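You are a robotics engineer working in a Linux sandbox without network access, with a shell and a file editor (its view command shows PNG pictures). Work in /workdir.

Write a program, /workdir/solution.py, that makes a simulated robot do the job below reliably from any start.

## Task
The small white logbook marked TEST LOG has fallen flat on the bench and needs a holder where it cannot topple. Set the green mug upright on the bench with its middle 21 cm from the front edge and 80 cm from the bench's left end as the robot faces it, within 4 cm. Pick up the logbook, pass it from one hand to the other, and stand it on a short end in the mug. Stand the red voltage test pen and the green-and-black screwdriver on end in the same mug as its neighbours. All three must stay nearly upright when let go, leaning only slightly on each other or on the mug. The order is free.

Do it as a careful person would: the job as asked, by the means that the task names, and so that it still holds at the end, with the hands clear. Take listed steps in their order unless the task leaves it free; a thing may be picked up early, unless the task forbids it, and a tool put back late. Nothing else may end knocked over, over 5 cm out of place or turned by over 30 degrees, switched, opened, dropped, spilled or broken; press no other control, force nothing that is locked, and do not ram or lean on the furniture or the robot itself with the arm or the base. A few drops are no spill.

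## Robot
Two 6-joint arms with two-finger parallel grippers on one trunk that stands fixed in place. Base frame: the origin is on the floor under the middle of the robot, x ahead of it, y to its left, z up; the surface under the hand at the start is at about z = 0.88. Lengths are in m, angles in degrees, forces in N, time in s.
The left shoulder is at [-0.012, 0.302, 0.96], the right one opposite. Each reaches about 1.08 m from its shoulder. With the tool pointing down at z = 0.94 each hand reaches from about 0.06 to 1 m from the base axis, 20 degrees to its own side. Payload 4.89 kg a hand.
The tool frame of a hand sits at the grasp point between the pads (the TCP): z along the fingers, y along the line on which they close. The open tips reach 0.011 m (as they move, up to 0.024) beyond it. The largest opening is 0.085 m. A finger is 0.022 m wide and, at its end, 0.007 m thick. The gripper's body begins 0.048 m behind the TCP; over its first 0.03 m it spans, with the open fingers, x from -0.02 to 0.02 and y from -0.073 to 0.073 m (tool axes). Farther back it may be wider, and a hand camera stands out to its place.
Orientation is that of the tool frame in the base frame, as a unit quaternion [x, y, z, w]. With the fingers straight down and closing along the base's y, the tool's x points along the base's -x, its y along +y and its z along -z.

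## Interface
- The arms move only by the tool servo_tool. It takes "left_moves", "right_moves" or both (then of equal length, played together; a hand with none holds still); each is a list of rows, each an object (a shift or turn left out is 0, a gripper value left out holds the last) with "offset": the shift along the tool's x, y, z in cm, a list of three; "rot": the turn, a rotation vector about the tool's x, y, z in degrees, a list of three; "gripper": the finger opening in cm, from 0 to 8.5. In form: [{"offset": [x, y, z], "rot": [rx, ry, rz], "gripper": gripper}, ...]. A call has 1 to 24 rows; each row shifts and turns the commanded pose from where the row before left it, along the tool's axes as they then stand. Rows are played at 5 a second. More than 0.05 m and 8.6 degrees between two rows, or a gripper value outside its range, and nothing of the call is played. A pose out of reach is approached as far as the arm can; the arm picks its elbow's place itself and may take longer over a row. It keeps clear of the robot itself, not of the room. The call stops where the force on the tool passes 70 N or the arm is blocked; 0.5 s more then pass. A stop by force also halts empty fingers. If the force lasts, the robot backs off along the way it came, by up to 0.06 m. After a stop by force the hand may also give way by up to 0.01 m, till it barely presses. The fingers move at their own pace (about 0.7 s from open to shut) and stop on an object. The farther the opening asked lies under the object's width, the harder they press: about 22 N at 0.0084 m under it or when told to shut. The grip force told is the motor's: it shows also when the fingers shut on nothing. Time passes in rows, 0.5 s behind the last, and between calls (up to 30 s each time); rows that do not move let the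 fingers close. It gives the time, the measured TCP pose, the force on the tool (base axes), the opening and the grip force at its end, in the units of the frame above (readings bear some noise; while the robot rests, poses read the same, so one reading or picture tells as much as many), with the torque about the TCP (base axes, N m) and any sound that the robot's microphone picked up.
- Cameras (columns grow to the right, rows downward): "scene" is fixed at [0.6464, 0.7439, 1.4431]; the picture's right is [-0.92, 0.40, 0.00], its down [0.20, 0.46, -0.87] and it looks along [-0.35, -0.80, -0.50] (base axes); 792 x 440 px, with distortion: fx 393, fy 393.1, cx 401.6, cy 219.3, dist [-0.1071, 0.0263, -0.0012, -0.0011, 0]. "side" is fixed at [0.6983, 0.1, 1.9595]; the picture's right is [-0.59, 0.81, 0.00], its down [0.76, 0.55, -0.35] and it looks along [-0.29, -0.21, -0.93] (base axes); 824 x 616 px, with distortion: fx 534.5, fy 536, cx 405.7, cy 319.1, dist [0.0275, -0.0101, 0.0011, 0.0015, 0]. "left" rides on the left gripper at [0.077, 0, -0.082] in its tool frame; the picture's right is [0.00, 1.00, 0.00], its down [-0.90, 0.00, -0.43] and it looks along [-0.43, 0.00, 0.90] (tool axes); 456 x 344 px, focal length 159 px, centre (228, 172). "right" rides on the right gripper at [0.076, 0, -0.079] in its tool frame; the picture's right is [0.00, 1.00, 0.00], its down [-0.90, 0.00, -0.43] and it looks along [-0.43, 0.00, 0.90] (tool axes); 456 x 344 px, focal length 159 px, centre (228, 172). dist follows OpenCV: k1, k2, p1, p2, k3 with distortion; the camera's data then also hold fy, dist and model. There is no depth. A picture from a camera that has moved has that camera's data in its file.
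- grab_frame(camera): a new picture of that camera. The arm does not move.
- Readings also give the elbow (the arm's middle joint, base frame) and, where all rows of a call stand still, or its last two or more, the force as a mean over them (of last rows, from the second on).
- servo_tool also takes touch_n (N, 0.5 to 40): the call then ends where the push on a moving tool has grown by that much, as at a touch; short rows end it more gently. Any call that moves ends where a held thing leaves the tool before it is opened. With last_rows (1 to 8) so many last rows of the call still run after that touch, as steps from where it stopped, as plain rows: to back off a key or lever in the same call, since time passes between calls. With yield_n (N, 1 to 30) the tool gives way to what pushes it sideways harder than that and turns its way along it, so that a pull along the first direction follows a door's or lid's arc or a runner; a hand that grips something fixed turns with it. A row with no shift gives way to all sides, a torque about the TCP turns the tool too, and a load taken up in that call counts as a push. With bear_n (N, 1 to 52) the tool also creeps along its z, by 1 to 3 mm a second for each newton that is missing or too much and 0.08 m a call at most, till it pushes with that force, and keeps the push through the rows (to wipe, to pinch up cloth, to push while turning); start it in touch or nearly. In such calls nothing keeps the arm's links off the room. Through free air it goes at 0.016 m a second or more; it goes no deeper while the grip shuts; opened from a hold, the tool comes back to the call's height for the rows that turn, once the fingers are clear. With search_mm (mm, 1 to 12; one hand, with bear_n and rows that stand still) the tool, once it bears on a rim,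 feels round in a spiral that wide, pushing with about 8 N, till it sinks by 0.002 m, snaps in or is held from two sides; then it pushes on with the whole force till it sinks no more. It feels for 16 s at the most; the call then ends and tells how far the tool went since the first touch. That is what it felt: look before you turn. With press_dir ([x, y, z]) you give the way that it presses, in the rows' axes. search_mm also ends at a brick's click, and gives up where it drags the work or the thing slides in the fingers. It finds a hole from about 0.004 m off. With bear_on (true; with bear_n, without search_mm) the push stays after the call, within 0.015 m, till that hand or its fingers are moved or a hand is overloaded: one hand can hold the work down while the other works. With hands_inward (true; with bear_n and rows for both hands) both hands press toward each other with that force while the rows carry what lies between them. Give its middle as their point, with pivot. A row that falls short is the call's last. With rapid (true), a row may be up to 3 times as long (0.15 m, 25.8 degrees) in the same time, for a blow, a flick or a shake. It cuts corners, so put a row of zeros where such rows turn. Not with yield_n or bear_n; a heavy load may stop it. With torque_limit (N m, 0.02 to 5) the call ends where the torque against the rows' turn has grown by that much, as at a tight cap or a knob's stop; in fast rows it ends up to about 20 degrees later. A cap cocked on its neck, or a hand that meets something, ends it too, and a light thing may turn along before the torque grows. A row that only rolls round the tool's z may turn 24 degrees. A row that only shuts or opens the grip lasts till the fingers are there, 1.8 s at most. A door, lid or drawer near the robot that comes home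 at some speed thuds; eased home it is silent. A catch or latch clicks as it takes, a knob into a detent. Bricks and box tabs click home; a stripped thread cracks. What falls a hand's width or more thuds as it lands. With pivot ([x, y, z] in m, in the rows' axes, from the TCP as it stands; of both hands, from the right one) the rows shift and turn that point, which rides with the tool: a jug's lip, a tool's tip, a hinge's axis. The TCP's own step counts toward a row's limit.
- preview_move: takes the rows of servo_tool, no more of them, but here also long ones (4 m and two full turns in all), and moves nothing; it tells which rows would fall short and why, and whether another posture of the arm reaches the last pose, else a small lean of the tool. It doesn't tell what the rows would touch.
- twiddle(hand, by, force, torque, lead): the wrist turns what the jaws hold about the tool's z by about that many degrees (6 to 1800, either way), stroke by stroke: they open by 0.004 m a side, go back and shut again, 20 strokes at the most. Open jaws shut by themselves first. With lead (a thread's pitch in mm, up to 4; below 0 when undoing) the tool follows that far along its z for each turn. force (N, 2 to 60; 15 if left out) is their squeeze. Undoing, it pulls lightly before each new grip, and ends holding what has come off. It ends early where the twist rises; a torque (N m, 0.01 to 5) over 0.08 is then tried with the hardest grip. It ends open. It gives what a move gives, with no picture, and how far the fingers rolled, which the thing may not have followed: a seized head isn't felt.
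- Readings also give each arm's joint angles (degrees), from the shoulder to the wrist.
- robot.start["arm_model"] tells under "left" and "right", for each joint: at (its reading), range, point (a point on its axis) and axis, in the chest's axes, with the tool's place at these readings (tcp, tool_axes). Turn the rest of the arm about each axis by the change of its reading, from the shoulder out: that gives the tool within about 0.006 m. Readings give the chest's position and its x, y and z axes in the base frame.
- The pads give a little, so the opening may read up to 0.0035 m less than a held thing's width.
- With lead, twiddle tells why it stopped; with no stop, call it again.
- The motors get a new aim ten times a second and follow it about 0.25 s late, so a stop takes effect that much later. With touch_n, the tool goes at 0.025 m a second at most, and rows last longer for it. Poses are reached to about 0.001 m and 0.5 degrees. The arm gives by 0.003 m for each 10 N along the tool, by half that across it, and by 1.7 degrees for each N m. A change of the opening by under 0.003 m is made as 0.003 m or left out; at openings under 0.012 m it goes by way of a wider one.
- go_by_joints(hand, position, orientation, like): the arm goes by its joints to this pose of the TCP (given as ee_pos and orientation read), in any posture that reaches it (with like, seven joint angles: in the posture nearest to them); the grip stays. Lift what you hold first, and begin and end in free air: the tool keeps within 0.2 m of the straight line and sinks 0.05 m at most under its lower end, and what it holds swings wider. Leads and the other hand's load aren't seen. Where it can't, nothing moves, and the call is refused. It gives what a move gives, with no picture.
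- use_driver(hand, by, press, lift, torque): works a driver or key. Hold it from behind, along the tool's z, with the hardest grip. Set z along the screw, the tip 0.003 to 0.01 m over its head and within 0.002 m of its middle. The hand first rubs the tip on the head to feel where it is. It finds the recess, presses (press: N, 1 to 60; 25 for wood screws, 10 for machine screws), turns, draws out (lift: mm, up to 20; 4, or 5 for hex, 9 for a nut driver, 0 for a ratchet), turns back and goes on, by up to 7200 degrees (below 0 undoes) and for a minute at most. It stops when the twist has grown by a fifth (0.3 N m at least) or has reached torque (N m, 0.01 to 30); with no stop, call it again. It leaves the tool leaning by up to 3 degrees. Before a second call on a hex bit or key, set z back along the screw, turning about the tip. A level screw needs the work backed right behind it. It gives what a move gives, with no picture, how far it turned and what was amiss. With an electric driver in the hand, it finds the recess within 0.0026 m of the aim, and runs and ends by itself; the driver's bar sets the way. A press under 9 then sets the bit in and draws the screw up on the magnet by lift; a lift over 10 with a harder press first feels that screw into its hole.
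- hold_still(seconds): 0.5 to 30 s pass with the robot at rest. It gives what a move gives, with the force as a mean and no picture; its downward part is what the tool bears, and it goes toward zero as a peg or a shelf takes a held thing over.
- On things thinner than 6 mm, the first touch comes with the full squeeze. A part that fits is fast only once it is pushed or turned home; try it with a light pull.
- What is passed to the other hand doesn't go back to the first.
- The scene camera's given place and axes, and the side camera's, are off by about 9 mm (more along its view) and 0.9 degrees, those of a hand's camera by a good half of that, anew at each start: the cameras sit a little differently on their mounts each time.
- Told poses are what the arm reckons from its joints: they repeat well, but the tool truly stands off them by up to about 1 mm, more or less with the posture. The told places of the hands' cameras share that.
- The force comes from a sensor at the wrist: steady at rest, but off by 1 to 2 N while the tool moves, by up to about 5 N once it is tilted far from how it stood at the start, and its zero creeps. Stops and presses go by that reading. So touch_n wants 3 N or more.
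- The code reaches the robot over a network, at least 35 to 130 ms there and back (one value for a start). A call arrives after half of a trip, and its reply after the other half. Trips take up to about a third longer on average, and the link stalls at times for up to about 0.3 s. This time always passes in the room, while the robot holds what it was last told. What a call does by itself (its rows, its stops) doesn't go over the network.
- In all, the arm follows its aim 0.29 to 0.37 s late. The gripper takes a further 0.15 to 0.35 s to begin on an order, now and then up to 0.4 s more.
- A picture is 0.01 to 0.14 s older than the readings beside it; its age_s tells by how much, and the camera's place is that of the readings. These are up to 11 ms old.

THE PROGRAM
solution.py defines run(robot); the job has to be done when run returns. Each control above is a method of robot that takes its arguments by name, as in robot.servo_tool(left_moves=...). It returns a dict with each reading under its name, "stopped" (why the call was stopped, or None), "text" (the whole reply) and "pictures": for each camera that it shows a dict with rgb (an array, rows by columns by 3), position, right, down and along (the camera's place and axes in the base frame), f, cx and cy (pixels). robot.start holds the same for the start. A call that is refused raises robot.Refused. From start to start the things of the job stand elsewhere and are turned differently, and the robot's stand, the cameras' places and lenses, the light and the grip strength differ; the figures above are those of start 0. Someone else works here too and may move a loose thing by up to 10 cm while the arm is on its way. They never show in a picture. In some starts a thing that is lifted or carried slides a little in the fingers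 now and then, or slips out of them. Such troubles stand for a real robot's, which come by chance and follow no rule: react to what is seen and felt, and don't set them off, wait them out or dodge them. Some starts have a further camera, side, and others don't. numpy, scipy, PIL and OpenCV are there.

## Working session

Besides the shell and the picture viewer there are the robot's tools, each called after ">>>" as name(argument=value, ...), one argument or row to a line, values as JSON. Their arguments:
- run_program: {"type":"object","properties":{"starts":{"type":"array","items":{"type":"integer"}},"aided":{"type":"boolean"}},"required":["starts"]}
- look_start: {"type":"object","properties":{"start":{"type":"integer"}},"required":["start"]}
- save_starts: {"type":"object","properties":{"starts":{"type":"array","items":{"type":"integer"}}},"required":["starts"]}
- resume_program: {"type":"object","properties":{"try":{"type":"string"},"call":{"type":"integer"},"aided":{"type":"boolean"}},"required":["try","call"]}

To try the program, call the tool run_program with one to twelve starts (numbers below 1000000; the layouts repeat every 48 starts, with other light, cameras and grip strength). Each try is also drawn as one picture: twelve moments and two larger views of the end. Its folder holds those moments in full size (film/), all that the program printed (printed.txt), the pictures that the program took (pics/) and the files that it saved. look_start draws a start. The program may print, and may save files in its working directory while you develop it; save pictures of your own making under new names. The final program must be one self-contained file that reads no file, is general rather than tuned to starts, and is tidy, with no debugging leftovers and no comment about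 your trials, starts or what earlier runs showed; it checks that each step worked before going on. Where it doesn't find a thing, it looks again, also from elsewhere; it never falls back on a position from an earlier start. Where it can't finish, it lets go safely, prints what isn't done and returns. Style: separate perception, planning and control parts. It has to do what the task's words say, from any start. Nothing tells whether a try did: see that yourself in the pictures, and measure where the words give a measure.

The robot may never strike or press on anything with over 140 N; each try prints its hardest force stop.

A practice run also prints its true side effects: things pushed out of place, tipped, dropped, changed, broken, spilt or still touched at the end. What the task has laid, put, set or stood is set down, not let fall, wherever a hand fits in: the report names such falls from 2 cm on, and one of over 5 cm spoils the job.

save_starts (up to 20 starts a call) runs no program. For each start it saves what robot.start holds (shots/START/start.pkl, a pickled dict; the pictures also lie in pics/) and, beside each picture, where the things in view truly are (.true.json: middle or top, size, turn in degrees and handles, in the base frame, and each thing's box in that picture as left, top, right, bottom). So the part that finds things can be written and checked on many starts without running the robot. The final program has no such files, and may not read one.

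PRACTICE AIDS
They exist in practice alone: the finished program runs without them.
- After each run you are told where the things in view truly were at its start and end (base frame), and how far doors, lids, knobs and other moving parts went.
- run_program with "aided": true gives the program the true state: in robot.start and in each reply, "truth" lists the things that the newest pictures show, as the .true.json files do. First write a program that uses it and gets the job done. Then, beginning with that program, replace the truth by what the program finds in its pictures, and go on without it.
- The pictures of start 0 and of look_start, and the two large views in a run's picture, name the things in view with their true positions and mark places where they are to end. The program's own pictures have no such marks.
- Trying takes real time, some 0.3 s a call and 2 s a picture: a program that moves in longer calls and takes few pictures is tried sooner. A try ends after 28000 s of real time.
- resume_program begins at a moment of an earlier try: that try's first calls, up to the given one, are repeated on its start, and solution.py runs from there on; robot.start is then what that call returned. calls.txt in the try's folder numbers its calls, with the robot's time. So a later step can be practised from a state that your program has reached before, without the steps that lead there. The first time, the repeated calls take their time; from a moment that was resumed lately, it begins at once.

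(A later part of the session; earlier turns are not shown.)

```bash
cd /workdir; wc -l src/*.py; cat build.sh; cat src/c_planning.py
```

```text
  249 src/a_head.py
  585 src/b_perception.py
  410 src/c_planning.py
  122 src/d_control.py
  408 src/e_job.py
 1774 total
#!/bin/sh
# build.sh dev|final
cd /workdir
if [ "$1" = final ]; then cat src/*.py > solution.py; else cat src/*.py dev/wrap.py > solution.py; fi
python3 -c "import ast;ast.parse(open('solution.py').read())" && wc -l solution.py


# =============================================================================
# Planning
# =============================================================================

def unit(vectors):
    return vectors / np.maximum(np.linalg.norm(vectors, axis=-1, keepdims=True), 1e-9)


def angle_about(axis, start, end):
    return np.arctan2(np.sum(np.cross(start, end) * axis, axis=-1), np.sum(start * end, axis=-1))


class Arm:
    """An arm's kinematics in the posture it starts in: elbow up, wrist down."""

    LEAST_REACH = 0.24
    ELBOW_BENDS = (20.0, 155.0)
    LINK_RADII = (0.075, 0.06, 0.06, 0.05, 0.05, 0.05, 0.045)
    BEADS_PER_LINK = (3, 9, 3, 9, 3, 3, 3)

    def __init__(self, model, chest):
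        moving = np.any(model["axis"], axis=1)
        points = apply(chest, np.array(model["point"])[moving])
        joint_axes = np.array(model["axis"])[moving] @ chest[:3, :3].T
        tool = chest @ pose(model["tcp"], np.transpose(model["tool_axes"]))
        self.limits = np.array(model["range"])[moving] + [3.0, -3.0]
        self.base = points[0]
        normal = unit(np.cross(UP, tool[:3, 3] - self.base))
        normal = joint_axes[1] * np.sign(joint_axes[1] @ normal)
        self.offsets = (points[[1, 2, 4]] - self.base) @ normal
        self.upper, self.fore = np.linalg.norm(np.cross(points[2:4] - points[1:3], normal), axis=1)
        self.wrist_length = abs((points[5] - points[4]) @ joint_axes[4])
        self.hand_length = (tool[:3, 3] - points[4]) @ tool[:3, 2]
        angles, own_axes, _, _ = self._posture(tool[None])
        self.signs = np.sign(np.sum(own_axes[0] * joint_axes, axis=1))
        self.zero = np.array(model["at"])[moving] - self.signs * angles[0]

    def _posture(self, tools):
        """Per tool pose: the turn at each joint, the joints' axes, the arm's corners, and whether it reaches."""
        tool_x, tool_z = tools[:, :3, 0], tools[:, :3, 2]
        wrist = tools[:, :3, 3] - self.hand_length * tool_z
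        x, y, _ = (wrist - self.base).T
        swing = np.arctan2(y, x) - np.arcsin(np.clip(self.offsets[2] / np.hypot(x, y), -1.0, 1.0))
        ahead = np.column_stack([np.cos(swing), np.sin(swing), np.zeros(len(tools))])
        up, normal = np.broadcast_to(UP, ahead.shape), np.cross(UP, ahead)
        link = unit(np.cross(tool_z, normal))
        end = wrist - self.wrist_length * link
        out, high = np.sum((end - self.base) * ahead, axis=1), end[:, 2] - self.base[2]
        stretch = (out ** 2 + high ** 2 - self.upper ** 2 - self.fore ** 2) / (2.0 * self.upper * self.fore)
        bend = np.arccos(np.clip(stretch, -1.0, 1.0))
        rise = np.arctan2(high, out) + np.arctan2(self.fore * np.sin(bend), self.upper + self.fore * np.cos(bend))
        upper, fore = (np.cos(slope)[:, None] * ahead + np.sin(slope)[:, None] * up for slope in (rise, rise - bend))
        angles = np.column_stack([swing, -rise, bend, angle_about(normal, fore, link),
                                  angle_about(link, normal, tool_z), angle_about(tool_z, link, tool_x)])
        shoulder = self.base + self.offsets[0] * normal
        elbow = self.base + self.offsets[1] * normal + self.upper * upper
        corners = [self.base + 0.0 * up, shoulder, shoulder + self.upper * upper, elbow, elbow + self.fore * fore,
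                   end, wrist + 0.015 * link, wrist + 0.1 * tool_z]
        least, most = np.radians(self.ELBOW_BENDS)
        reaches = ((bend > least) & (bend < most) & (np.hypot(x, y) > self.LEAST_REACH)
                   & (np.abs(np.sum(normal * tool_z, axis=1)) < 0.95))
        return np.degrees(angles), np.stack([up, normal, normal, normal, link, tool_z], axis=1), corners, reaches

    def can_follow(self, tools):
        angles, _, _, reaches = self._posture(np.asarray(tools))
        middle = self.limits.mean(axis=1)
        joints = middle + wrapped(self.zero + self.signs * angles - middle)
        within = (joints >= self.limits[:, 0]) & (joints <= self.limits[:, 1])
        return bool(reaches.all() and within.all() and np.all(np.abs(np.diff(joints, axis=0)) < 25.0))

    def beads(self, tools):
        """Spheres that cover the links: their middles per tool pose, and their radii."""
        corners = self._posture(np.asarray(tools))[2]
        middles = [np.linspace(start, end, count, axis=1)
                   for start, end, count in zip(corners, corners[1:], self.BEADS_PER_LINK)]
        return np.concatenate(middles, axis=1), np.repeat(self.LINK_RADII, self.BEADS_PER_LINK)


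class Space:
    """What an arm has to keep clear of: things and clutter as points, the other arm, and the back of the bench."""

    FAR = 0.04
    BACK_HEIGHT = 0.42

    def __init__(self, bench, points, other_arm, other_tool):
        self.bench = bench
        self.tree = cKDTree(points)
        (self.middles,), self.radii = other_arm.beads([other_tool])

    def gaps(self, points, radii=0.0):
        """Per row of spheres, the least distance from anything but the bench top."""
        gaps = self.tree.query(points, distance_upper_bound=self.FAR + np.max(radii))[0]
        centres = points.mean(axis=1)
        extent = np.linalg.norm(points - centres[:, None], axis=2).max()
        near = cdist(centres, self.middles).min(axis=0) < extent + self.radii + self.FAR + np.max(radii)
        if near.any():
            to_arm = cdist(points.reshape(-1, 3), self.middles[near]) - self.radii[near]
            gaps = np.minimum(gaps, to_arm.min(axis=1).reshape(gaps.shape))
        if self.bench:
            to_back = np.maximum(Clutter.DEPTH + 0.03 - self.bench.depth(points), points[..., 2] - BENCH_Z - self.BACK_HEIGHT)
            gaps = np.minimum(gaps, to_back)
        return np.minimum((gaps - radii).min(axis=1), self.FAR)


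def carried(tools, points):
    """Points of the tool frame at each of the tool poses."""
    tools = np.asarray(tools)
    return points @ tools[:, :3, :3].transpose(0, 2, 1) + tools[:, None, :3, 3]


def line(start, goal, step=0.02, bend=0.0, laps=0, turning=(0.0, 1.0)):
    """Closely spaced poses from start to goal.

    The hand turns within the given shares of the line; `laps` adds whole turns about the vertical.
    """
    spin = wrapped(yaw_of(goal) - yaw_of(start)) + 360.0 * laps
    rest = turn_vector(start[:3, :3].T @ turn(-spin * UP) @ goal[:3, :3])
    shift = goal[:3, 3] - start[:3, 3]
    length = max(np.hypot(np.linalg.norm(shift), np.pi * bend),
                 np.hypot(spin, np.linalg.norm(rest)) / (175.0 * np.ptp(turning)))
    shares = np.linspace(0.0, 1.0, int(length / step) + 2)[:, None]
    turned = ramp(shares, *turning)
    path = np.tile(np.eye(4), (len(shares), 1, 1))
    path[:, :3, :3] = turn(turned * spin * UP) @ start[:3, :3] @ turn(turned * rest)
    path[:, :3, 3] = start[:3, 3] + shares * shift + bend * np.sin(np.pi * shares) * unit(np.cross(UP, shift))
    return path


def routes(start, goal):
    """Ways from start to goal, the lower and plainer ones first: straight, or up, across and down."""
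    low, high = sorted((start[2, 3], goal[2, 3]))
    levels = [level for level in low + np.array([0.05, 0.1, 0.16, 0.24, 0.32]) if high + 0.02 < level < 1.36]
    turnings, bends = ((0.0, 1.0), (0.6, 1.0), (0.0, 0.4)), (0.0, 0.06, -0.06, 0.13, -0.13)
    for turning, level, bend, laps in itertools.product(turnings, [None, high, *levels], bends, (0, -1, 1)):
        across = functools.partial(line, bend=bend, laps=laps, turning=turning)
        if level is None:
            yield across(start, goal)
        else:
            first, last = (shifted(end, (level - end[2, 3]) * UP) for end in (start, goal))
            yield np.concatenate([line(start, first), across(first, last), line(last, goal)])


class Planner:
    """Judges poses and ways of one arm whose hand, with its load, fills the given points of the tool frame."""

    MARGIN = 0.02

    def __init__(self, arm, body, space, loaded):
        self.arm, self.body, self.space, self.loaded = arm, body, space, loaded

    def _keeps_from_edge(self, path):
        depths = self.space.bench.depth(path[:, :3, 3])
        return depths.min() > min(depths[0], depths[-1], 0.12) - 0.003

    def _link_gaps(self, tools):
        middles, radii = self.arm.beads(tools)
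        over_bench = middles[..., 0] > 0.22 if self.space.bench is None else self.space.bench.depth(middles) > -radii
        above = np.where(over_bench, middles[..., 2] - radii - BENCH_Z, np.inf).min(axis=1)
        return np.minimum(self.space.gaps(middles, radii), above)

    def room(self, tools):
        """The least gap along a short way that may end at the bench top; below zero if the arm cannot go it."""
        if not self.arm.can_follow(tools):
            return -1.0
        return min(self.space.gaps(carried(tools, self.body)).min(), self._link_gaps(tools).min() - 0.01)

    def route(self, start, goal):
        """A way through free air that is nowhere tighter than its ends make necessary, or None.

        A load is kept over the bench.
        """
        for path in routes(start, goal):
            if not self.arm.can_follow(path[1:]) or (self.loaded and not self._keeps_from_edge(path)):
                continue
            points = carried(path, self.body)
            above = points[..., 2].min(axis=1) - BENCH_Z
            gone = np.append(0.0, np.cumsum(np.linalg.norm(np.diff(path[:, :3, 3], axis=0), axis=1)))
            gaps = np.minimum(self.space.gaps(points), self._link_gaps(path))
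            needed = np.minimum(np.minimum(gaps[0] + 0.2 * gone, gaps[-1] + 0.2 * (gone[-1] - gone)), self.MARGIN)
            if np.all(gaps > needed - 0.003) and above.min() > min(above[0], above[-1], self.MARGIN) - 0.003:
                return path
        return None


# ----------------------------------------------------------------------------- where a hand goes

HOVER = 0.07
MUG_LIFT = 0.01      # the mug is carried this low, so that it lands upright should it slip


def camera_at(position, yaw, pitch):
    """The tool pose that puts the hand's camera at a position."""
    return pose(position - axes(yaw, pitch) @ CAMERA_PLACE, axes(yaw, pitch))


def waiting_pose(hand):
    return pose([0.42, 0.48 * hand.side, 1.24], axes(180.0))


def backed_off(tool, distance):
    return shifted(tool, -distance * tool[:3, 2])


def side_hold(shape, height, width, slant, flipped=False, sink=0.0):
    """The tool's pose in a thing's frame when the pads close on its sides at a height.

    The fingers slant toward the foot and reach to just short of the face that the thing lies on.
    """
    rotation = turn([0.0, slant - 90.0, 0.0])
    lowest = np.array([0.002 - sink - shape.thickness / 2.0, 0.0, -height - FINGER_HALF_WIDTH * (np.sign(slant) - slant / 45.0)])
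    position = lowest + rotation @ [FINGER_HALF_WIDTH * np.sign(slant), 0.0, -tip_reach(width)]
    return pose(position, rotation @ turn([0.0, 0.0, 180.0 * flipped]))


def rim_hold(bearing, flipped):
    """The tool's pose in the mug's frame when it pinches the rim at a bearing from the handle."""
    position = (MUG_RADIUS - MUG_WALL / 2.0) * heading(bearing) - (MUG_HEIGHT - 0.003) * UP
    return pose(position, turn([0.0, 0.0, bearing + 90.0 + 180.0 * flipped]))


@dataclass(frozen=True)
class Grasp:
    frame: np.ndarray      # the thing's pose
    hold: np.ndarray       # the tool's pose in the thing's frame
    width: float
    cost: float

    @property
    def tool(self):
        return self.frame @ self.hold

    @property
    def opening(self):
        return min(self.width + 0.026, FULL_OPENING)


def approach(tool):
    """The way down to a grasp."""
    return line(shifted(tool, HOVER * UP), tool)


def slanted_grasps(shape, frame):
    """Grasps near the top, from which a lying thing can be stood up."""
    ends = [frame, reversed_end(shape, frame)] if shape is LOGBOOK else [frame]
    return [Grasp(end, side_hold(shape, shape.hold, shape.hold_width, slant), shape.hold_width, cost)
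            for slant, cost in ((45.0, 0.0), (32.0, 0.6)) for end in ends]


def level_grasps(shape, frame):
    """Grasps from above near the balance, to move a lying thing."""
    return [Grasp(frame, side_hold(shape, shape.balance + off, shape.width, slant, flipped), shape.width,
                  abs(slant) / 100.0 + abs(off) * 10.0)
            for off in (0.0, -0.02) for slant in (0.0, -22.0, 22.0) for flipped in (False, True)]


def rim_grasps(shape, frame):
    return [Grasp(frame, rim_hold(bearing, flipped), shape.hold_width, 0.0)
            for bearing in range(60, 301, 30) for flipped in (False, True)]


def standing_grasp(shape, frame, bench):
    """The grasp from the front on a thing that stands in the mug."""
    along = frame[:3, 2]
    face = frame[:3, 0] if shape is LOGBOOK else heading(bench.yaw)
    face = unit(face - (face @ along) * along) * -np.sign(face @ heading(bench.yaw))
    facing = pose(frame[:3, 3], np.column_stack([face, np.cross(along, face), along]))
    return Grasp(facing, side_hold(shape, shape.hold, shape.hold_width, 45.0), shape.hold_width, 0.0)


TAKER_HOLD = side_hold(LOGBOOK, LOGBOOK.hold, LOGBOOK.width, 45.0, sink=0.006)


def taker_pose(logbook):
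    """Where the second hand grasps the logbook: at the free end, slanted away from the first."""
    return reversed_end(LOGBOOK, logbook) @ TAKER_HOLD


@dataclass(frozen=True)
class Seat:
    """A thing's place in the mug. Spots are (toward the bench's back, toward its left) from the mug's axis."""
    entry: tuple
    foot: tuple
    at_rim: tuple


# Per thing its usual seat, and one to try if the way down to that is blocked.
SEATS = {
    LOGBOOK: (Seat(entry=(0.0, 0.0), foot=(0.0105, 0.0), at_rim=(0.0105, 0.0)),),
    PEN: (Seat(entry=(-0.010, 0.010), foot=(-0.0075, 0.0135), at_rim=(-0.004, 0.0215)),
          Seat(entry=(-0.018, 0.004), foot=(-0.011, 0.0135), at_rim=(-0.012, 0.018))),
    SCREWDRIVER: (Seat(entry=(-0.0135, -0.008), foot=(-0.013, -0.009), at_rim=(-0.011, -0.016)),
                  Seat(entry=(-0.012, -0.012), foot=(-0.012, -0.011), at_rim=(-0.011, -0.016))),
}
FINGER_ROOM = {LOGBOOK: 0.024, PEN: 0.014, SCREWDRIVER: 0.024}      # by how much the fingers may open at a seat


# ----------------------------------------------------------------------------- the scene

class Scene:
    """What is known of the bench and the things on it, and the choices that follow from it."""

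    def __init__(self):
        self.bench = None
        self.clutter = None
        self.things = {}              # where each thing that no hand holds was last seen
        self.lost = set(THINGS)       # those whose place on the bench is not known now
        self.standing = set()         # those in the mug
        self.failed_grasps = []       # (hand, tool pose) pairs that are not to be tried again

    @property
    def goal(self):
        return self.bench.spot(GOAL_FROM_FRONT, GOAL_FROM_LEFT)

    def besides(self, shape):
        return [(other, frame) for other, frame in self.things.items() if other is not shape]

    def note(self, shape, frame):
        """Record a thing's pose. What stands in the mug goes along with it."""
        for inside in self.standing if shape is MUG else ():
            self.things[inside] = shifted(self.things[inside], frame[:3, 3] - self.things[MUG][:3, 3])
        self.things[shape] = frame
        self.lost.discard(shape)

    def note_taken(self, shape):
        del self.things[shape]
        self.lost.add(shape)
        self.standing.discard(shape)

    def in_mug(self, foot, height, at_rim=None):
        """A thing upright with its foot at a spot and a height over the mug's floor, or leaning toward a spot."""
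        level = np.column_stack([heading(self.bench.yaw), heading(self.bench.yaw + 90.0)])
        slope = np.zeros(3) if at_rim is None else level @ np.subtract(at_rim, foot) / MUG_DEPTH
        rotation = turn(np.degrees(np.cross(UP, slope))) @ axes(self.bench.yaw + 180.0)
        return pose(self.things[MUG][:3, 3] + level @ foot + (MUG_FLOOR + height) * UP, rotation)

    def over_mug(self, frame):
        """Whether a thing hangs with its foot in or above the mug."""
        return (MUG in self.things and lean_of(frame) < 45.0
                and level_distance(frame[:3, 3], self.things[MUG][:3, 3]) < MUG_RADIUS)

    def off_seat(self, shape):
        """How far a thing in the mug is from its seat, at the height of the rim."""
        at_rim = shape.point(self.things[shape], MUG_DEPTH)
        return min(level_distance(at_rim, self.in_mug(seat.at_rim, MUG_DEPTH)[:3, 3]) for seat in SEATS[shape])

    def mug_is_placed(self):
        return MUG not in self.lost and level_distance(self.things[MUG][:3, 3], self.goal) < MUG_LEEWAY

    def gap_to_lane(self, shape, frame):
        """How far a thing at a pose is from the mug's straight way to its place."""
        start = self.things[MUG]
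        lane = carried(line(start, pose(self.goal, start[:3, :3])), MUG.points).reshape(-1, 3)
        return cKDTree(lane).query(apply(frame, shape.points))[0].min()

    def planner(self, hand, body, ignore=None, clutter_height=np.inf, other_at=None):
        other_at = hand.other.pose if other_at is None else other_at
        points = [apply(frame, shape.points) for shape, frame in self.besides(ignore)]
        points += [apply(other_at, hand.other.body())] + ([self.clutter.points(clutter_height)] if self.clutter else [])
        space = Space(self.bench, np.vstack(points), hand.other.arm, other_at)
        return Planner(hand.arm, body, space, loaded=hand.load is not None)

    def best_grasp(self, shape, grasps, hands, clutter_height=np.inf):
        """The hand and grasp with the most room and the least trouble, or None."""
        options = []
        for hand in hands:
            body = hand.shape(grasps[0].opening).points
            planner = self.planner(hand, body, shape, clutter_height, waiting_pose(hand.other))
            failed = [tool for one, tool in self.failed_grasps if one is hand]
            for grasp in grasps:
                room = planner.room(approach(grasp.tool))
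                if room > 0.006 and not any(displacement(hand.shape(), grasp.tool, tool) < 0.015 for tool in failed):
                    across = max(-hand.side * (grasp.tool[1, 3] - self.goal[1]), 0.0)
                    twist = abs(wrapped(yaw_of(grasp.tool) - yaw_of(waiting_pose(hand)))) / 180.0
                    options.append((grasp.cost + 4.0 * across + 0.3 * twist - 50.0 * min(room, 0.02), hand, grasp))
        return min(options, key=lambda option: option[0])[1:] if options else None

    def mug_landing(self, hand):
        """The pose at the goal for the held mug that leaves the most room."""
        planner = self.planner(hand, hand.body())
        frames = [mug_pose(self.goal, yaw_of(hand.load_pose) + change)
                  for change in (0, 25, -25, 60, -60, 110, -110, 180)]
        return max(frames, key=lambda frame: min(planner.room(approach(hand.tool_for(frame))), 0.02))

    def free_spot(self, hand):
        """A pose flat on the bench for the held thing, out of the mug's way, from which it can be stood up."""
        shape, planner = hand.load, self.planner(hand, hand.body())
        yaws, depths = (180.0, 130.0, 230.0, 90.0, 270.0), (0.17, 0.23, 0.13, 0.09)
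        for across, depth, yaw in itertools.product((0.2, 0.27, 0.34, 0.42, 0.5, 0.1, -0.1, -0.2, -0.3), depths, yaws):
            frame = shape.lying(self.bench.spot(depth, GOAL_FROM_LEFT - across * hand.side), self.bench.yaw + yaw)
            if (self.bench.depth(apply(frame, shape.points)).min() > 0.05
                    and planner.room(approach(hand.tool_for(frame))) > 0.025
                    and (MUG not in self.things or self.gap_to_lane(shape, frame) > 0.035)
                    and self.best_grasp(shape, slanted_grasps(shape, frame), [hand])):
                return frame
        raise Setback(f"there is no free spot for the {shape.name}")

    def meeting(self, giver):
        """The logbook's pose for changing hands: level, low over a free part of the bench and with room for both."""
        taker = giver.other
        giving = self.planner(giver, giver.body())
        taking = self.planner(taker, taker.shape(FULL_OPENING).points, other_at=waiting_pose(giver))
        for lift, across, depth in itertools.product((0.05, 0.12, 0.2), (0.2, 0.26, 0.32, 0.0), (0.17, 0.22, 0.12)):
            spot = self.bench.spot(depth, GOAL_FROM_LEFT - across * giver.side)
            frame = LOGBOOK.lying(spot, self.bench.yaw - 90.0 * giver.side, lift)
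            tool, way_in = giver.tool_for(frame), line(backed_off(taker_pose(frame), 0.08), taker_pose(frame))
            if min(giving.room(line(tool, shifted(tool, -0.045 * UP))), taking.room(way_in)) > 0.025:
                return frame
        raise Setback("there is no room to pass the logbook")
```

```bash
cd /workdir; cat src/e_job.py; cat dev/fake.py; cat dev/t2.py
```

```text
# =============================================================================
# The job
# =============================================================================

TRIES = 10
MOST_LEAN = 15.0

# A station is the camera's place (back, to the hand's own side, up) from a spot on the bench, its turn and its pitch.
SWEEP_STATIONS = (((0.04, 0.62, 0.38), 0.0, 14.0), ((-0.06, 0.36, 0.40), 0.0, 8.0), ((-0.02, 0.12, 0.35), 0.0, 10.0))
CALIBRATION_STATIONS = (((-0.04, 0.0, 0.28), 0.0, 25.0), ((-0.13, 0.0, 0.28), 0.0, 0.0),
                        ((-0.03, -0.06, 0.28), 80.0, 25.0), ((-0.03, 0.04, 0.28), -80.0, 25.0),
                        ((0.0, 0.0, 0.28), 0.0, 42.0))
SEARCH_ROUNDS = tuple([((-0.03, across, 0.37), twist, 14.0) for across in (0.12, 0.45)] for twist in (0.0, 70.0, -70.0))
MUG_STATIONS = (((-0.13, 0.05, 0.29), 0.0, -12.0), ((-0.02, 0.17, 0.29), 0.0, 12.0))


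class Job:
    def __init__(self, robot):
        self.hands = Rig(robot).hands
        self.scene = Scene()
        self.receiver = None      # the hand that the logbook was passed to
        self.askew = set()        # things in the mug that have to be stood anew
        self.inspected = True     # whether the mug has been looked at since it was last touched

    # ------------------------------------------------------------------------- moving about

    def try_travel(self, hand, goal, opening=None):
        path = self.scene.planner(hand, hand.body(opening)).route(hand.pose, goal)
        if path is not None:
            hand.follow(path, opening)
        return path is not None

    def travel(self, hand, goal, opening=None):
        if not self.try_travel(hand, goal, opening):
            raise Setback(f"the {hand.name} arm has no free way")

    def park(self, hand):
        if not np.allclose(hand.pose, waiting_pose(hand), atol=0.02):
            self.travel(hand, waiting_pose(hand), FULL_OPENING)

    def hands_for(self, shape):
        return [self.receiver] if shape is LOGBOOK and self.receiver else self.hands

    # ------------------------------------------------------------------------- looking about

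    def views_from(self, hand, stations, spot):
        """Pictures from those of the stations that the hand can get to."""
        self.park(hand.other)
        tools = [camera_at(spot + [back, across * hand.side, height], 180.0 + twist * hand.side, pitch)
                 for (back, across, height), twist, pitch in stations]
        return [hand.look() for tool in tools if self.try_travel(hand, tool, FULL_OPENING)]

    def look_for_bench(self):
        hand, views = self.hands[0], []
        self.park(hand.other)
        for ahead, across in ((0.52, 0.58), (0.52, 0.25), (0.46, 0.75), (0.58, 0.45)):
            self.travel(hand, camera_at(np.array([ahead, across, 1.33]), 180.0, 20.0), FULL_OPENING)
            views.append(hand.look())
            self.scene.bench = find_bench(views)
            if self.scene.bench:
                return views
        raise Setback("the bench's edges were not found")

    def calibrate(self, hand, views):
        """Find how the hand's camera is mounted, from the given views and further ones. Returns them all."""
        views, aside = list(views), hand.side * heading(90.0)
        for across in (0.17, 0.3, 0.05):
            views += self.views_from(hand, CALIBRATION_STATIONS, self.scene.goal + across * aside)
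            mount = calibrate_mount(views, self.scene.goal + 0.28 * aside)
            if mount is not None:
                hand.mount = mount
                break
        for view in views:
            view.set_mount(hand.mount)
        return views

    def survey(self):
        """Find the bench, the things and the clutter, with each hand's camera calibrated on the way."""
        scene, corner_views, sweep, views = self.scene, self.look_for_bench(), [], []
        for hand in self.hands:
            own = (corner_views if hand is self.hands[0] else []) + self.views_from(hand, SWEEP_STATIONS, scene.goal)
            sweep, views = sweep + own, views + self.calibrate(hand, own)
        scene.bench = find_bench(sweep) or scene.bench
        self.note_things(sweep, THINGS)
        self.note_things(views, list(scene.lost))
        scene.clutter = Clutter(scene.bench)
        scene.clutter.carve(views, scene.things)

    def note_things(self, views, shapes):
        scene = self.scene
        for shape in shapes:
            frame = find(shape, views, scene.bench, [] if shape in scene.lost else [scene.things[shape]])
            if frame is not None:
                scene.note(shape, frame)

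    def search(self, shape):
        """Look over the bench for a thing that is lost, from other sides if need be."""
        scene = self.scene
        for stations in SEARCH_ROUNDS:
            if shape in scene.lost:
                views = [view for hand in self.hands for view in self.views_from(hand, stations, scene.goal)]
                self.note_things(views, [thing for thing in THINGS if thing not in scene.standing])
                scene.clutter.carve(views, scene.things)
        if shape in scene.lost:
            raise Setback(f"the {shape.name} was not found")

    def look_again(self, shape, hand):
        """Bring the pose of a thing before the hand up to date, and tell by how much that has changed it."""
        before = self.scene.things[shape]
        frame = find(shape, [hand.look()], self.scene.bench, [before])
        if frame is None:
            self.scene.lost.add(shape)
            raise Setback(f"the {shape.name} is no longer where it was")
        if shape is LOGBOOK and frame[:3, 2] @ before[:3, 2] < 0.0:
            frame = reversed_end(shape, frame)
        self.scene.note(shape, frame)
        return displacement(shape, before, frame)

    def measure_mug(self, views, held=()):
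        fit = fit_mug(views, self.scene.things[MUG], [*held, *self.scene.besides(MUG)])
        if fit.support < 0.5:
            self.scene.lost.add(MUG)
            raise Setback("the mug is no longer where it was")
        self.scene.note(MUG, fit.frame)

    def measure_grip(self, hand, views):
        fit = fit_held(hand.load, views, hand.load_pose, self.scene.things.items())
        if fit.support < 0.45:
            raise Setback(f"the {hand.load.name} is not seen in the hand as it should be")
        hand.grip = np.linalg.inv(hand.pose) @ fit.frame

    def inspect(self):
        """Look at the mug from above, and note what does not stand in it as it should."""
        scene = self.scene
        hand = min(self.hands, key=lambda one: level_distance(one.pose[:3, 3], scene.goal))
        views = self.views_from(hand, MUG_STATIONS, scene.things[MUG][:3, 3])
        self.measure_mug(views)
        for shape in [shape for shape in LONG_THINGS if shape in scene.standing]:
            fit = fit_standing(shape, views, scene.things[shape], scene.besides(shape))
            if fit.support < 0.35:
                scene.standing.remove(shape)
                scene.lost.add(shape)
                continue
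            scene.note(shape, fit.frame)
            in_the_way = len(scene.standing) < len(LONG_THINGS) and scene.off_seat(shape) > 0.01
            if in_the_way or lean_of(fit.frame) > MOST_LEAN:
                self.askew.add(shape)
        self.inspected = True

    # ------------------------------------------------------------------------- taking and putting down

    def take(self, shape, grasps_for):
        """Grasp a thing on the bench and lift it clear. Returns the hand, or None if no grasp has room."""
        scene = self.scene
        self.search(shape)
        for _ in range(TRIES):
            options = shape, grasps_for(shape, scene.things[shape]), self.hands_for(shape)
            choice = scene.best_grasp(*options)
            if choice is None and grasps_for is not slanted_grasps:
                choice = scene.best_grasp(*options, clutter_height=0.05)
            if choice is None:
                return None
            hand, grasp = choice
            scene.note(shape, grasp.frame)
            self.park(hand.other)
            scene.failed_grasps.append((hand, grasp.tool))
            self.travel(hand, shifted(grasp.tool, HOVER * UP), grasp.opening)
            if self.look_again(shape, hand) > 0.012:
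                continue
            tool = scene.things[shape] @ grasp.hold
            hand.move(shifted(tool, HOVER * UP))
            hand.feel(tool)
            short = np.linalg.norm(hand.pose[:3, 3] - tool[:3, 3]) > 0.004
            if short or self.look_again(shape, hand) > 0.01 or not hand.close_on(shape, grasp.hold, grasp.width):
                break
            scene.failed_grasps.pop()
            scene.note_taken(shape)
            hand.move(shifted(hand.pose, (MUG_LIFT if shape is MUG else 0.05) * UP))
            return hand
        scene.lost.add(shape)
        raise Setback(f"the {shape.name} could not be grasped")

    def put_down(self, hand, frame):
        """Carry the load to a pose on the bench, lower it till it rests and let go."""
        shape, tool = hand.load, hand.tool_for(frame)
        self.travel(hand, shifted(tool, (MUG_LIFT if shape is MUG else 0.02) * UP))
        hand.feel(shifted(tool, -0.006 * UP), touch=5.0, step=0.002)
        self.scene.note(shape, frame)
        hand.open(hand.opening + 0.024)
        hand.move(shifted(hand.pose, HOVER * UP))

    def put_away(self, hand):
        self.park(hand.other)
        self.put_down(hand, self.scene.mug_landing(hand) if hand.load is MUG else self.scene.free_spot(hand))

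    def move_aside(self, shape):
        hand = self.take(shape, level_grasps)
        if hand is None:
            raise Setback(f"the {shape.name} cannot be reached")
        self.put_away(hand)

    def fetch(self, shape):
        """Take a lying thing so that it can be stood up, after laying it elsewhere if there is no room for that."""
        hand = self.take(shape, slanted_grasps)
        if hand is None:
            self.move_aside(shape)
            hand = self.take(shape, slanted_grasps)
        if hand is None:
            raise Setback(f"there is no room to grasp the {shape.name}")
        return hand

    def hand_over(self, giver):
        """Pass the logbook to the other hand, and return that hand."""
        taker = giver.other
        frame = self.scene.meeting(giver)
        self.travel(giver, giver.tool_for(frame))
        self.travel(taker, backed_off(taker_pose(frame), 0.08), FULL_OPENING)
        self.measure_grip(giver, [taker.look(), giver.look()])
        tool = taker_pose(giver.load_pose)
        taker.move(backed_off(tool, 0.04))
        if taker.feel(tool) or not taker.close_on(LOGBOOK, TAKER_HOLD, LOGBOOK.width):
            raise Setback("the other hand did not get hold of the logbook")
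        self.receiver = taker
        giver.open(FULL_OPENING)
        giver.move(backed_off(giver.pose, 0.08))
        return taker

    # ------------------------------------------------------------------------- into the mug and out of it

    def watch_mug(self, hand):
        """Bring a hand's camera beside the mug's mouth."""
        bench = self.scene.bench
        yaw = bench.yaw + 90.0 * hand.side
        place = self.scene.things[MUG][:3, 3] + 0.14 * heading(yaw) - 0.025 * heading(bench.yaw) + 0.18 * UP
        self.travel(hand, pose(place, axes(yaw, -45.0)), FULL_OPENING)

    def lower_into_mug(self, hand, seat):
        """Feel the load's way over the rim and down to a seat. False if it does not come to rest on the mug's floor."""
        def tool(foot, height, at_rim=None):
            return hand.tool_for(self.scene.in_mug(foot, height, at_rim))

        hand.move(tool((-0.06, seat.entry[1]), MUG_DEPTH + 0.014))
        if hand.feel(tool(seat.entry, MUG_DEPTH + 0.012), touch=5.0):
            return False
        stages = ((MUG_DEPTH - 0.015, 0.002), (0.012, 0.005), (-0.02, 0.002))
        touched = any(hand.feel(tool(seat.entry, height), touch=5.0, step=step) for height, step in stages)
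        floor = hand.load_pose[2, 3] - BENCH_Z - MUG_FLOOR
        if not touched or floor > 0.012:
            return False
        hand.feel(tool(seat.entry, floor + 0.005), touch=15.0)
        hand.feel(tool(seat.foot, floor + 0.005, seat.at_rim), touch=6.0, step=0.002)
        hand.feel(shifted(hand.pose, -0.015 * UP), touch=3.0, step=0.0015)
        return True

    @staticmethod
    def lift_out(hand):
        """Raise the load along its length till its foot is well over the rim."""
        frame = hand.load_pose
        rise = max(BENCH_Z + MUG_HEIGHT + 0.025 - frame[2, 3], 0.0)
        if hand.feel(shifted(hand.pose, rise * frame[:3, 2] / frame[2, 2]), touch=15.0):
            raise Setback(f"the {hand.load.name} is caught in the mug")

    def stand_in_mug(self, hand):
        scene, shape, watcher = self.scene, hand.load, hand.other
        self.inspected = False
        for seat in itertools.islice(itertools.cycle(SEATS[shape]), 4):
            self.travel(hand, hand.tool_for(scene.in_mug((-0.07, seat.entry[1]), MUG_DEPTH + 0.025)))
            self.watch_mug(watcher)
            views = [hand.look(), watcher.look()]
            self.measure_grip(hand, views)
            self.measure_mug(views, [(shape, hand.load_pose)])
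            if self.lower_into_mug(hand, seat):
                self.note_in_mug(shape, hand.load_pose)
                self.askew.discard(shape)
                hand.open(hand.opening + FINGER_ROOM[shape])
                hand.back_off()
                return
            self.lift_out(hand)
        raise Setback(f"the {shape.name} does not go into the mug")

    def note_in_mug(self, shape, frame):
        self.scene.note(shape, shifted(frame, (BENCH_Z + MUG_FLOOR - frame[2, 3]) * UP))
        self.scene.standing.add(shape)

    def take_out(self, shape):
        """Grasp a thing that stands in the mug and lift it over the rim. Returns the hand."""
        hand = max(self.hands_for(shape), key=lambda one: one.side * SEATS[shape][0].foot[1])
        grasp = standing_grasp(shape, self.scene.things[shape], self.scene.bench)
        self.park(hand.other)
        self.travel(hand, backed_off(grasp.tool, 0.08), min(grasp.width + FINGER_ROOM[shape], FULL_OPENING))
        self.inspected = False
        if hand.feel(grasp.tool) or not hand.close_on(shape, grasp.hold, grasp.width):
            raise Setback(f"the {shape.name} could not be grasped in the mug")
        self.scene.note_taken(shape)
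        self.lift_out(hand)
        return hand

    def clear_mug(self, shapes):
        """Lay those of the things aside that stand in the mug."""
        for shape in reversed(shapes):
            if shape in self.scene.standing:
                self.put_away(self.take_out(shape))

    # ------------------------------------------------------------------------- the steps of the job

    def place_mug(self):
        scene = self.scene
        self.search(MUG)
        self.inspected = False
        if scene.mug_is_placed():
            return
        self.clear_mug(LONG_THINGS)
        for shape in LONG_THINGS:
            self.search(shape)
            if scene.gap_to_lane(shape, scene.things[shape]) < 0.015:
                self.move_aside(shape)
        hand = self.take(MUG, rim_grasps)
        if hand is None:
            raise Setback("the mug cannot be reached")
        self.put_away(hand)

    def stand(self, shape):
        self.search(shape)
        self.clear_mug(LONG_THINGS[LONG_THINGS.index(shape) + 1:])
        hand = self.take_out(shape) if shape in self.scene.standing else self.fetch(shape)
        if shape is LOGBOOK and self.receiver is None:
            hand = self.hand_over(hand)
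        self.stand_in_mug(hand)

    def open_steps(self):
        """What is still to be done, in order, as pairs of words and action."""
        scene, steps = self.scene, []
        if scene.clutter is None:
            steps.append(("finding the bench and the things on it", self.survey))
        if not scene.mug_is_placed():
            steps.append(("setting the mug at its place", self.place_mug))
        elif not self.inspected:
            steps.append((f"checking the mug with {len(scene.standing)} things in it", self.inspect))
        return steps + [(f"standing the {shape.name} in the mug", functools.partial(self.stand, shape))
                        for shape in LONG_THINGS if shape not in scene.standing or shape in self.askew]

    # ------------------------------------------------------------------------- setbacks

    def note_drop(self, drop):
        """A thing that fell over the mug may stand in it, and is then stood anew; any other has to be looked for."""
        self.inspected = False
        if drop.shape is not MUG and self.scene.over_mug(drop.frame):
            self.note_in_mug(drop.shape, drop.frame)
            self.askew.add(drop.shape)
        else:
            self.scene.things[drop.shape] = drop.frame
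            self.scene.lost.add(drop.shape)

    def clear_hands(self):
        """Draw the hands back from what they are near, empty them and bring them to where they wait."""
        for hand in self.hands:
            if hand.load is None and hand.pose[2, 3] < BENCH_Z + 0.17:
                hand.back_off()
            elif hand.load and self.scene.over_mug(hand.load_pose):
                self.lift_out(hand)
        for hand in self.hands:
            if hand.load:
                self.put_away(hand)
        for hand in self.hands:
            self.park(hand)

    def let_go(self):
        """Lower whatever is still held straight down till it rests, and open the fingers."""
        for hand in self.hands:
            if hand.load:
                drop = apply(hand.pose, hand.body())[:, 2].min() - BENCH_Z
                hand.feel(shifted(hand.pose, -(drop + 0.005) * UP))
                hand.open(hand.opening + 0.024)
                hand.back_off()

    def attempt(self, action):
        """True if the action went through without a setback."""
        try:
            action()
            return True
        except Setback as setback:
            print(f"Setback: {setback}.")
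            if isinstance(setback, Dropped):
                self.note_drop(setback)
            return False

    def recover(self):
        if not any(self.attempt(self.clear_hands) for _ in range(3)):
            self.attempt(self.let_go)

    def work(self):
        tries = collections.Counter()
        while steps := self.open_steps():
            words, action = steps[0]
            tries[words] += 1
            if tries[words] > TRIES:
                break
            if not self.attempt(action):
                self.recover()
        self.recover()
        for words, _ in steps:
            print(f"Not done: {words}.")


def run(robot):
    Job(robot).work()
"""kinematic stand-in: python3 dev/fake.py first last [jitter seed]"""
from common import *
from scipy.spatial.transform import Rotation as R
import os,types
S=load()
if not os.path.exists('dev/clutter.npy'):
    log=pickle.load(open(f'runs/005_start1/log.pkl','rb'));V={}
    for h,s in(('left',1),('right',-1)):
        V[h]=[S.View(r['pictures'][h],np.zeros(6)) for c,r,l in log if c==h];m=S.calibrate_mount(V[h][3:8],(.54,s*.18))
        for v in V[h]:v.set_mount(m)
    sv=V['left'][:3]+V['right'][:3];b=S.find_bench(sv);th={s:S.find(s,sv,b) for s in(S.MUG,*S.LONG_THINGS)};C=S.Clutter(b)
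    C.carve(V['left'][1:8]+V['right'][1:8],th)
    np.save('dev/clutter.npy',C.points()-b.corner)
CL=np.load('dev/clutter.npy')
def truth(st):
    T={}
    for f in glob.glob(f'shots/{st}/pics/*.true.json'):
        d=json.load(open(f));d=d if isinstance(d,list) else d.get('things',d)
        for t in d:T[t['name']]=t
    b=S.Bench(np.array(T['repair bench top']['top'])+[-.38,.9,0],0.);th={}
    for sh in(S.MUG,*S.LONG_THINGS):
        t=T[TN[sh.name]]
        th[sh]=S.mug_pose(np.array(t['centre'])-0.019*S.heading(t['yaw']),t['yaw']) if sh is S.MUG else sh.lying(t['centre'],t['yaw']+(180 if sh is S.SCREWDRIVER else 0))
    return b,th
class Fake:
    Refused=KeyError
    def __init__(s,st):
        s.start=pickle.load(open(f'shots/{st}/start.pkl','rb'));s.r=dict(s.start);s.rows=0;s.calls=0
    def servo_tool(s,touch_n=None,**kw):
        (k,rows),=kw.items();h=k[:-6];assert len(rows)<=24;s.calls+=1
        hand=[x for x in s.job.hands if x.name==h][0]
        T=hand.pose;r=dict(s.r,stopped=None)
        for row in rows:
            o=np.array(row.get('offset',[0,0,0]))/100;w=row.get('rot',[0,0,0]);assert np.linalg.norm(o)<.05 and np.linalg.norm(w)<8.6
            T=T@S.pose(o,S.turn(w));s.rows+=1
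            if 'gripper' in row:
                g=row['gripper']/100;assert 0<=g<=.085
                if g==0:g=sys._getframe(2).f_locals['width']
                r[h+'_gripper_width']=g
            if touch_n and hand.load and hand.load is not S.MUG and S.lean_of(T@hand.grip)<20 and (T@hand.grip)[2,3]<0.887: r['stopped']='touch';break
        r[h+'_ee_pos']=T[:3,3];r[h+'_orientation']=R.from_matrix(T[:3,:3]).as_quat();s.r=r;return r
def trial(st,seed=None):
    b,th=truth(st);notes=[]
    if seed is not None:
        rng=np.random.default_rng(seed*100+st)
        for sh in th:
            for _ in range(200):
                d=S.heading(rng.uniform(0,360))*rng.uniform(.04,.1);c=sh.point(th[sh],0 if sh is S.MUG else sh.balance)
                f=S.pose(c+d)@S.pose(rotation=S.turn([0,0,rng.uniform(-180,180)]))@S.pose(-c)@th[sh];P=S.apply(f,sh.points)
                O=np.vstack([CL+b.corner]+[S.apply(th[o],o.points) for o in th if o is not sh])
                if S.cKDTree(O).query(P)[0].min()>.02 and .03<b.depth(c+d)<.4: th[sh]=f;break
    F=Fake(st);J=S.Job(F);F.job=J;true=dict(th)
    S.Hand.look=lambda h:types.SimpleNamespace(set_mount=lambda m:0)
    S.find_bench=lambda v:b;S.calibrate_mount=lambda v,s:np.zeros(7)
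    S.find=lambda sh,v,b,g=():true[sh];S.fit_mug=lambda v,g,o=():S.Fit(g,1,99);S.fit_held=S.fit_standing=lambda s,v,g,o:S.Fit(g,1)
    S.Clutter.carve=lambda *a:0;S.Clutter.points=lambda c,below=9:CL[CL[:,2]<below+.005]+b.corner
    pd=J.put_down
    def put(hand,frame): sh=hand.load;pd(hand,frame);true[sh]=frame
    J.put_down=put
    tk=J.take
    def take(sh,g):
        h=tk(sh,g)
        if h: notes.append(f"{sh.name[:3]}:{h.name[0]}{90-np.degrees(np.arccos(np.clip(h.grip[2,2],-1,1))):.0f}")
        return h
    J.take=take
    S.print=lambda *a:(notes.append(" ".join(a)),os.environ.get("V") and print(*a));t0=time.time()
    J.work()
    print(st,'calls',F.calls,'rows',F.rows,f'cpu {time.time()-t0:.1f}',' '.join(notes),flush=True)
if __name__=='__main__':
    for st in range(int(sys.argv[1]),int(sys.argv[2])):trial(st,int(sys.argv[3]) if len(sys.argv)>3 else None)
import sys;A=sys.argv[1:];sys.argv=['x']
from fake import *
import traceback
tr=S.Job.travel
class Stop(BaseException):pass
def travel(self,hand,goal,opening=None):
    try: tr(self,hand,goal,opening)
    except S.Setback:
        print([f.name for f in traceback.extract_stack()][-6:]);print(hand.name,hand.load and hand.load.name,'from',hand.pose[:3,3],S.yaw_of(hand.pose),hand.pose[:3,2],'to',goal[:3,3],S.yaw_of(goal),goal[:3,2])
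        pl=self.scene.planner(hand,hand.body(opening))
        print('room',pl.room([hand.pose]),pl.room([goal]),'followable',sum(hand.arm.can_follow(p[1:]) for p in S.routes(hand.pose,goal)))
        print({s.name:(f[:3,3],round(S.yaw_of(f))) for s,f in self.scene.things.items()}, 'other',hand.other.pose[:3,3],'front',self.scene.bench.corner)
        raise Stop
S.Job.travel=travel
for a in A[1:]:
    try: trial(int(a),int(A[0]))
    except Stop: pass
```

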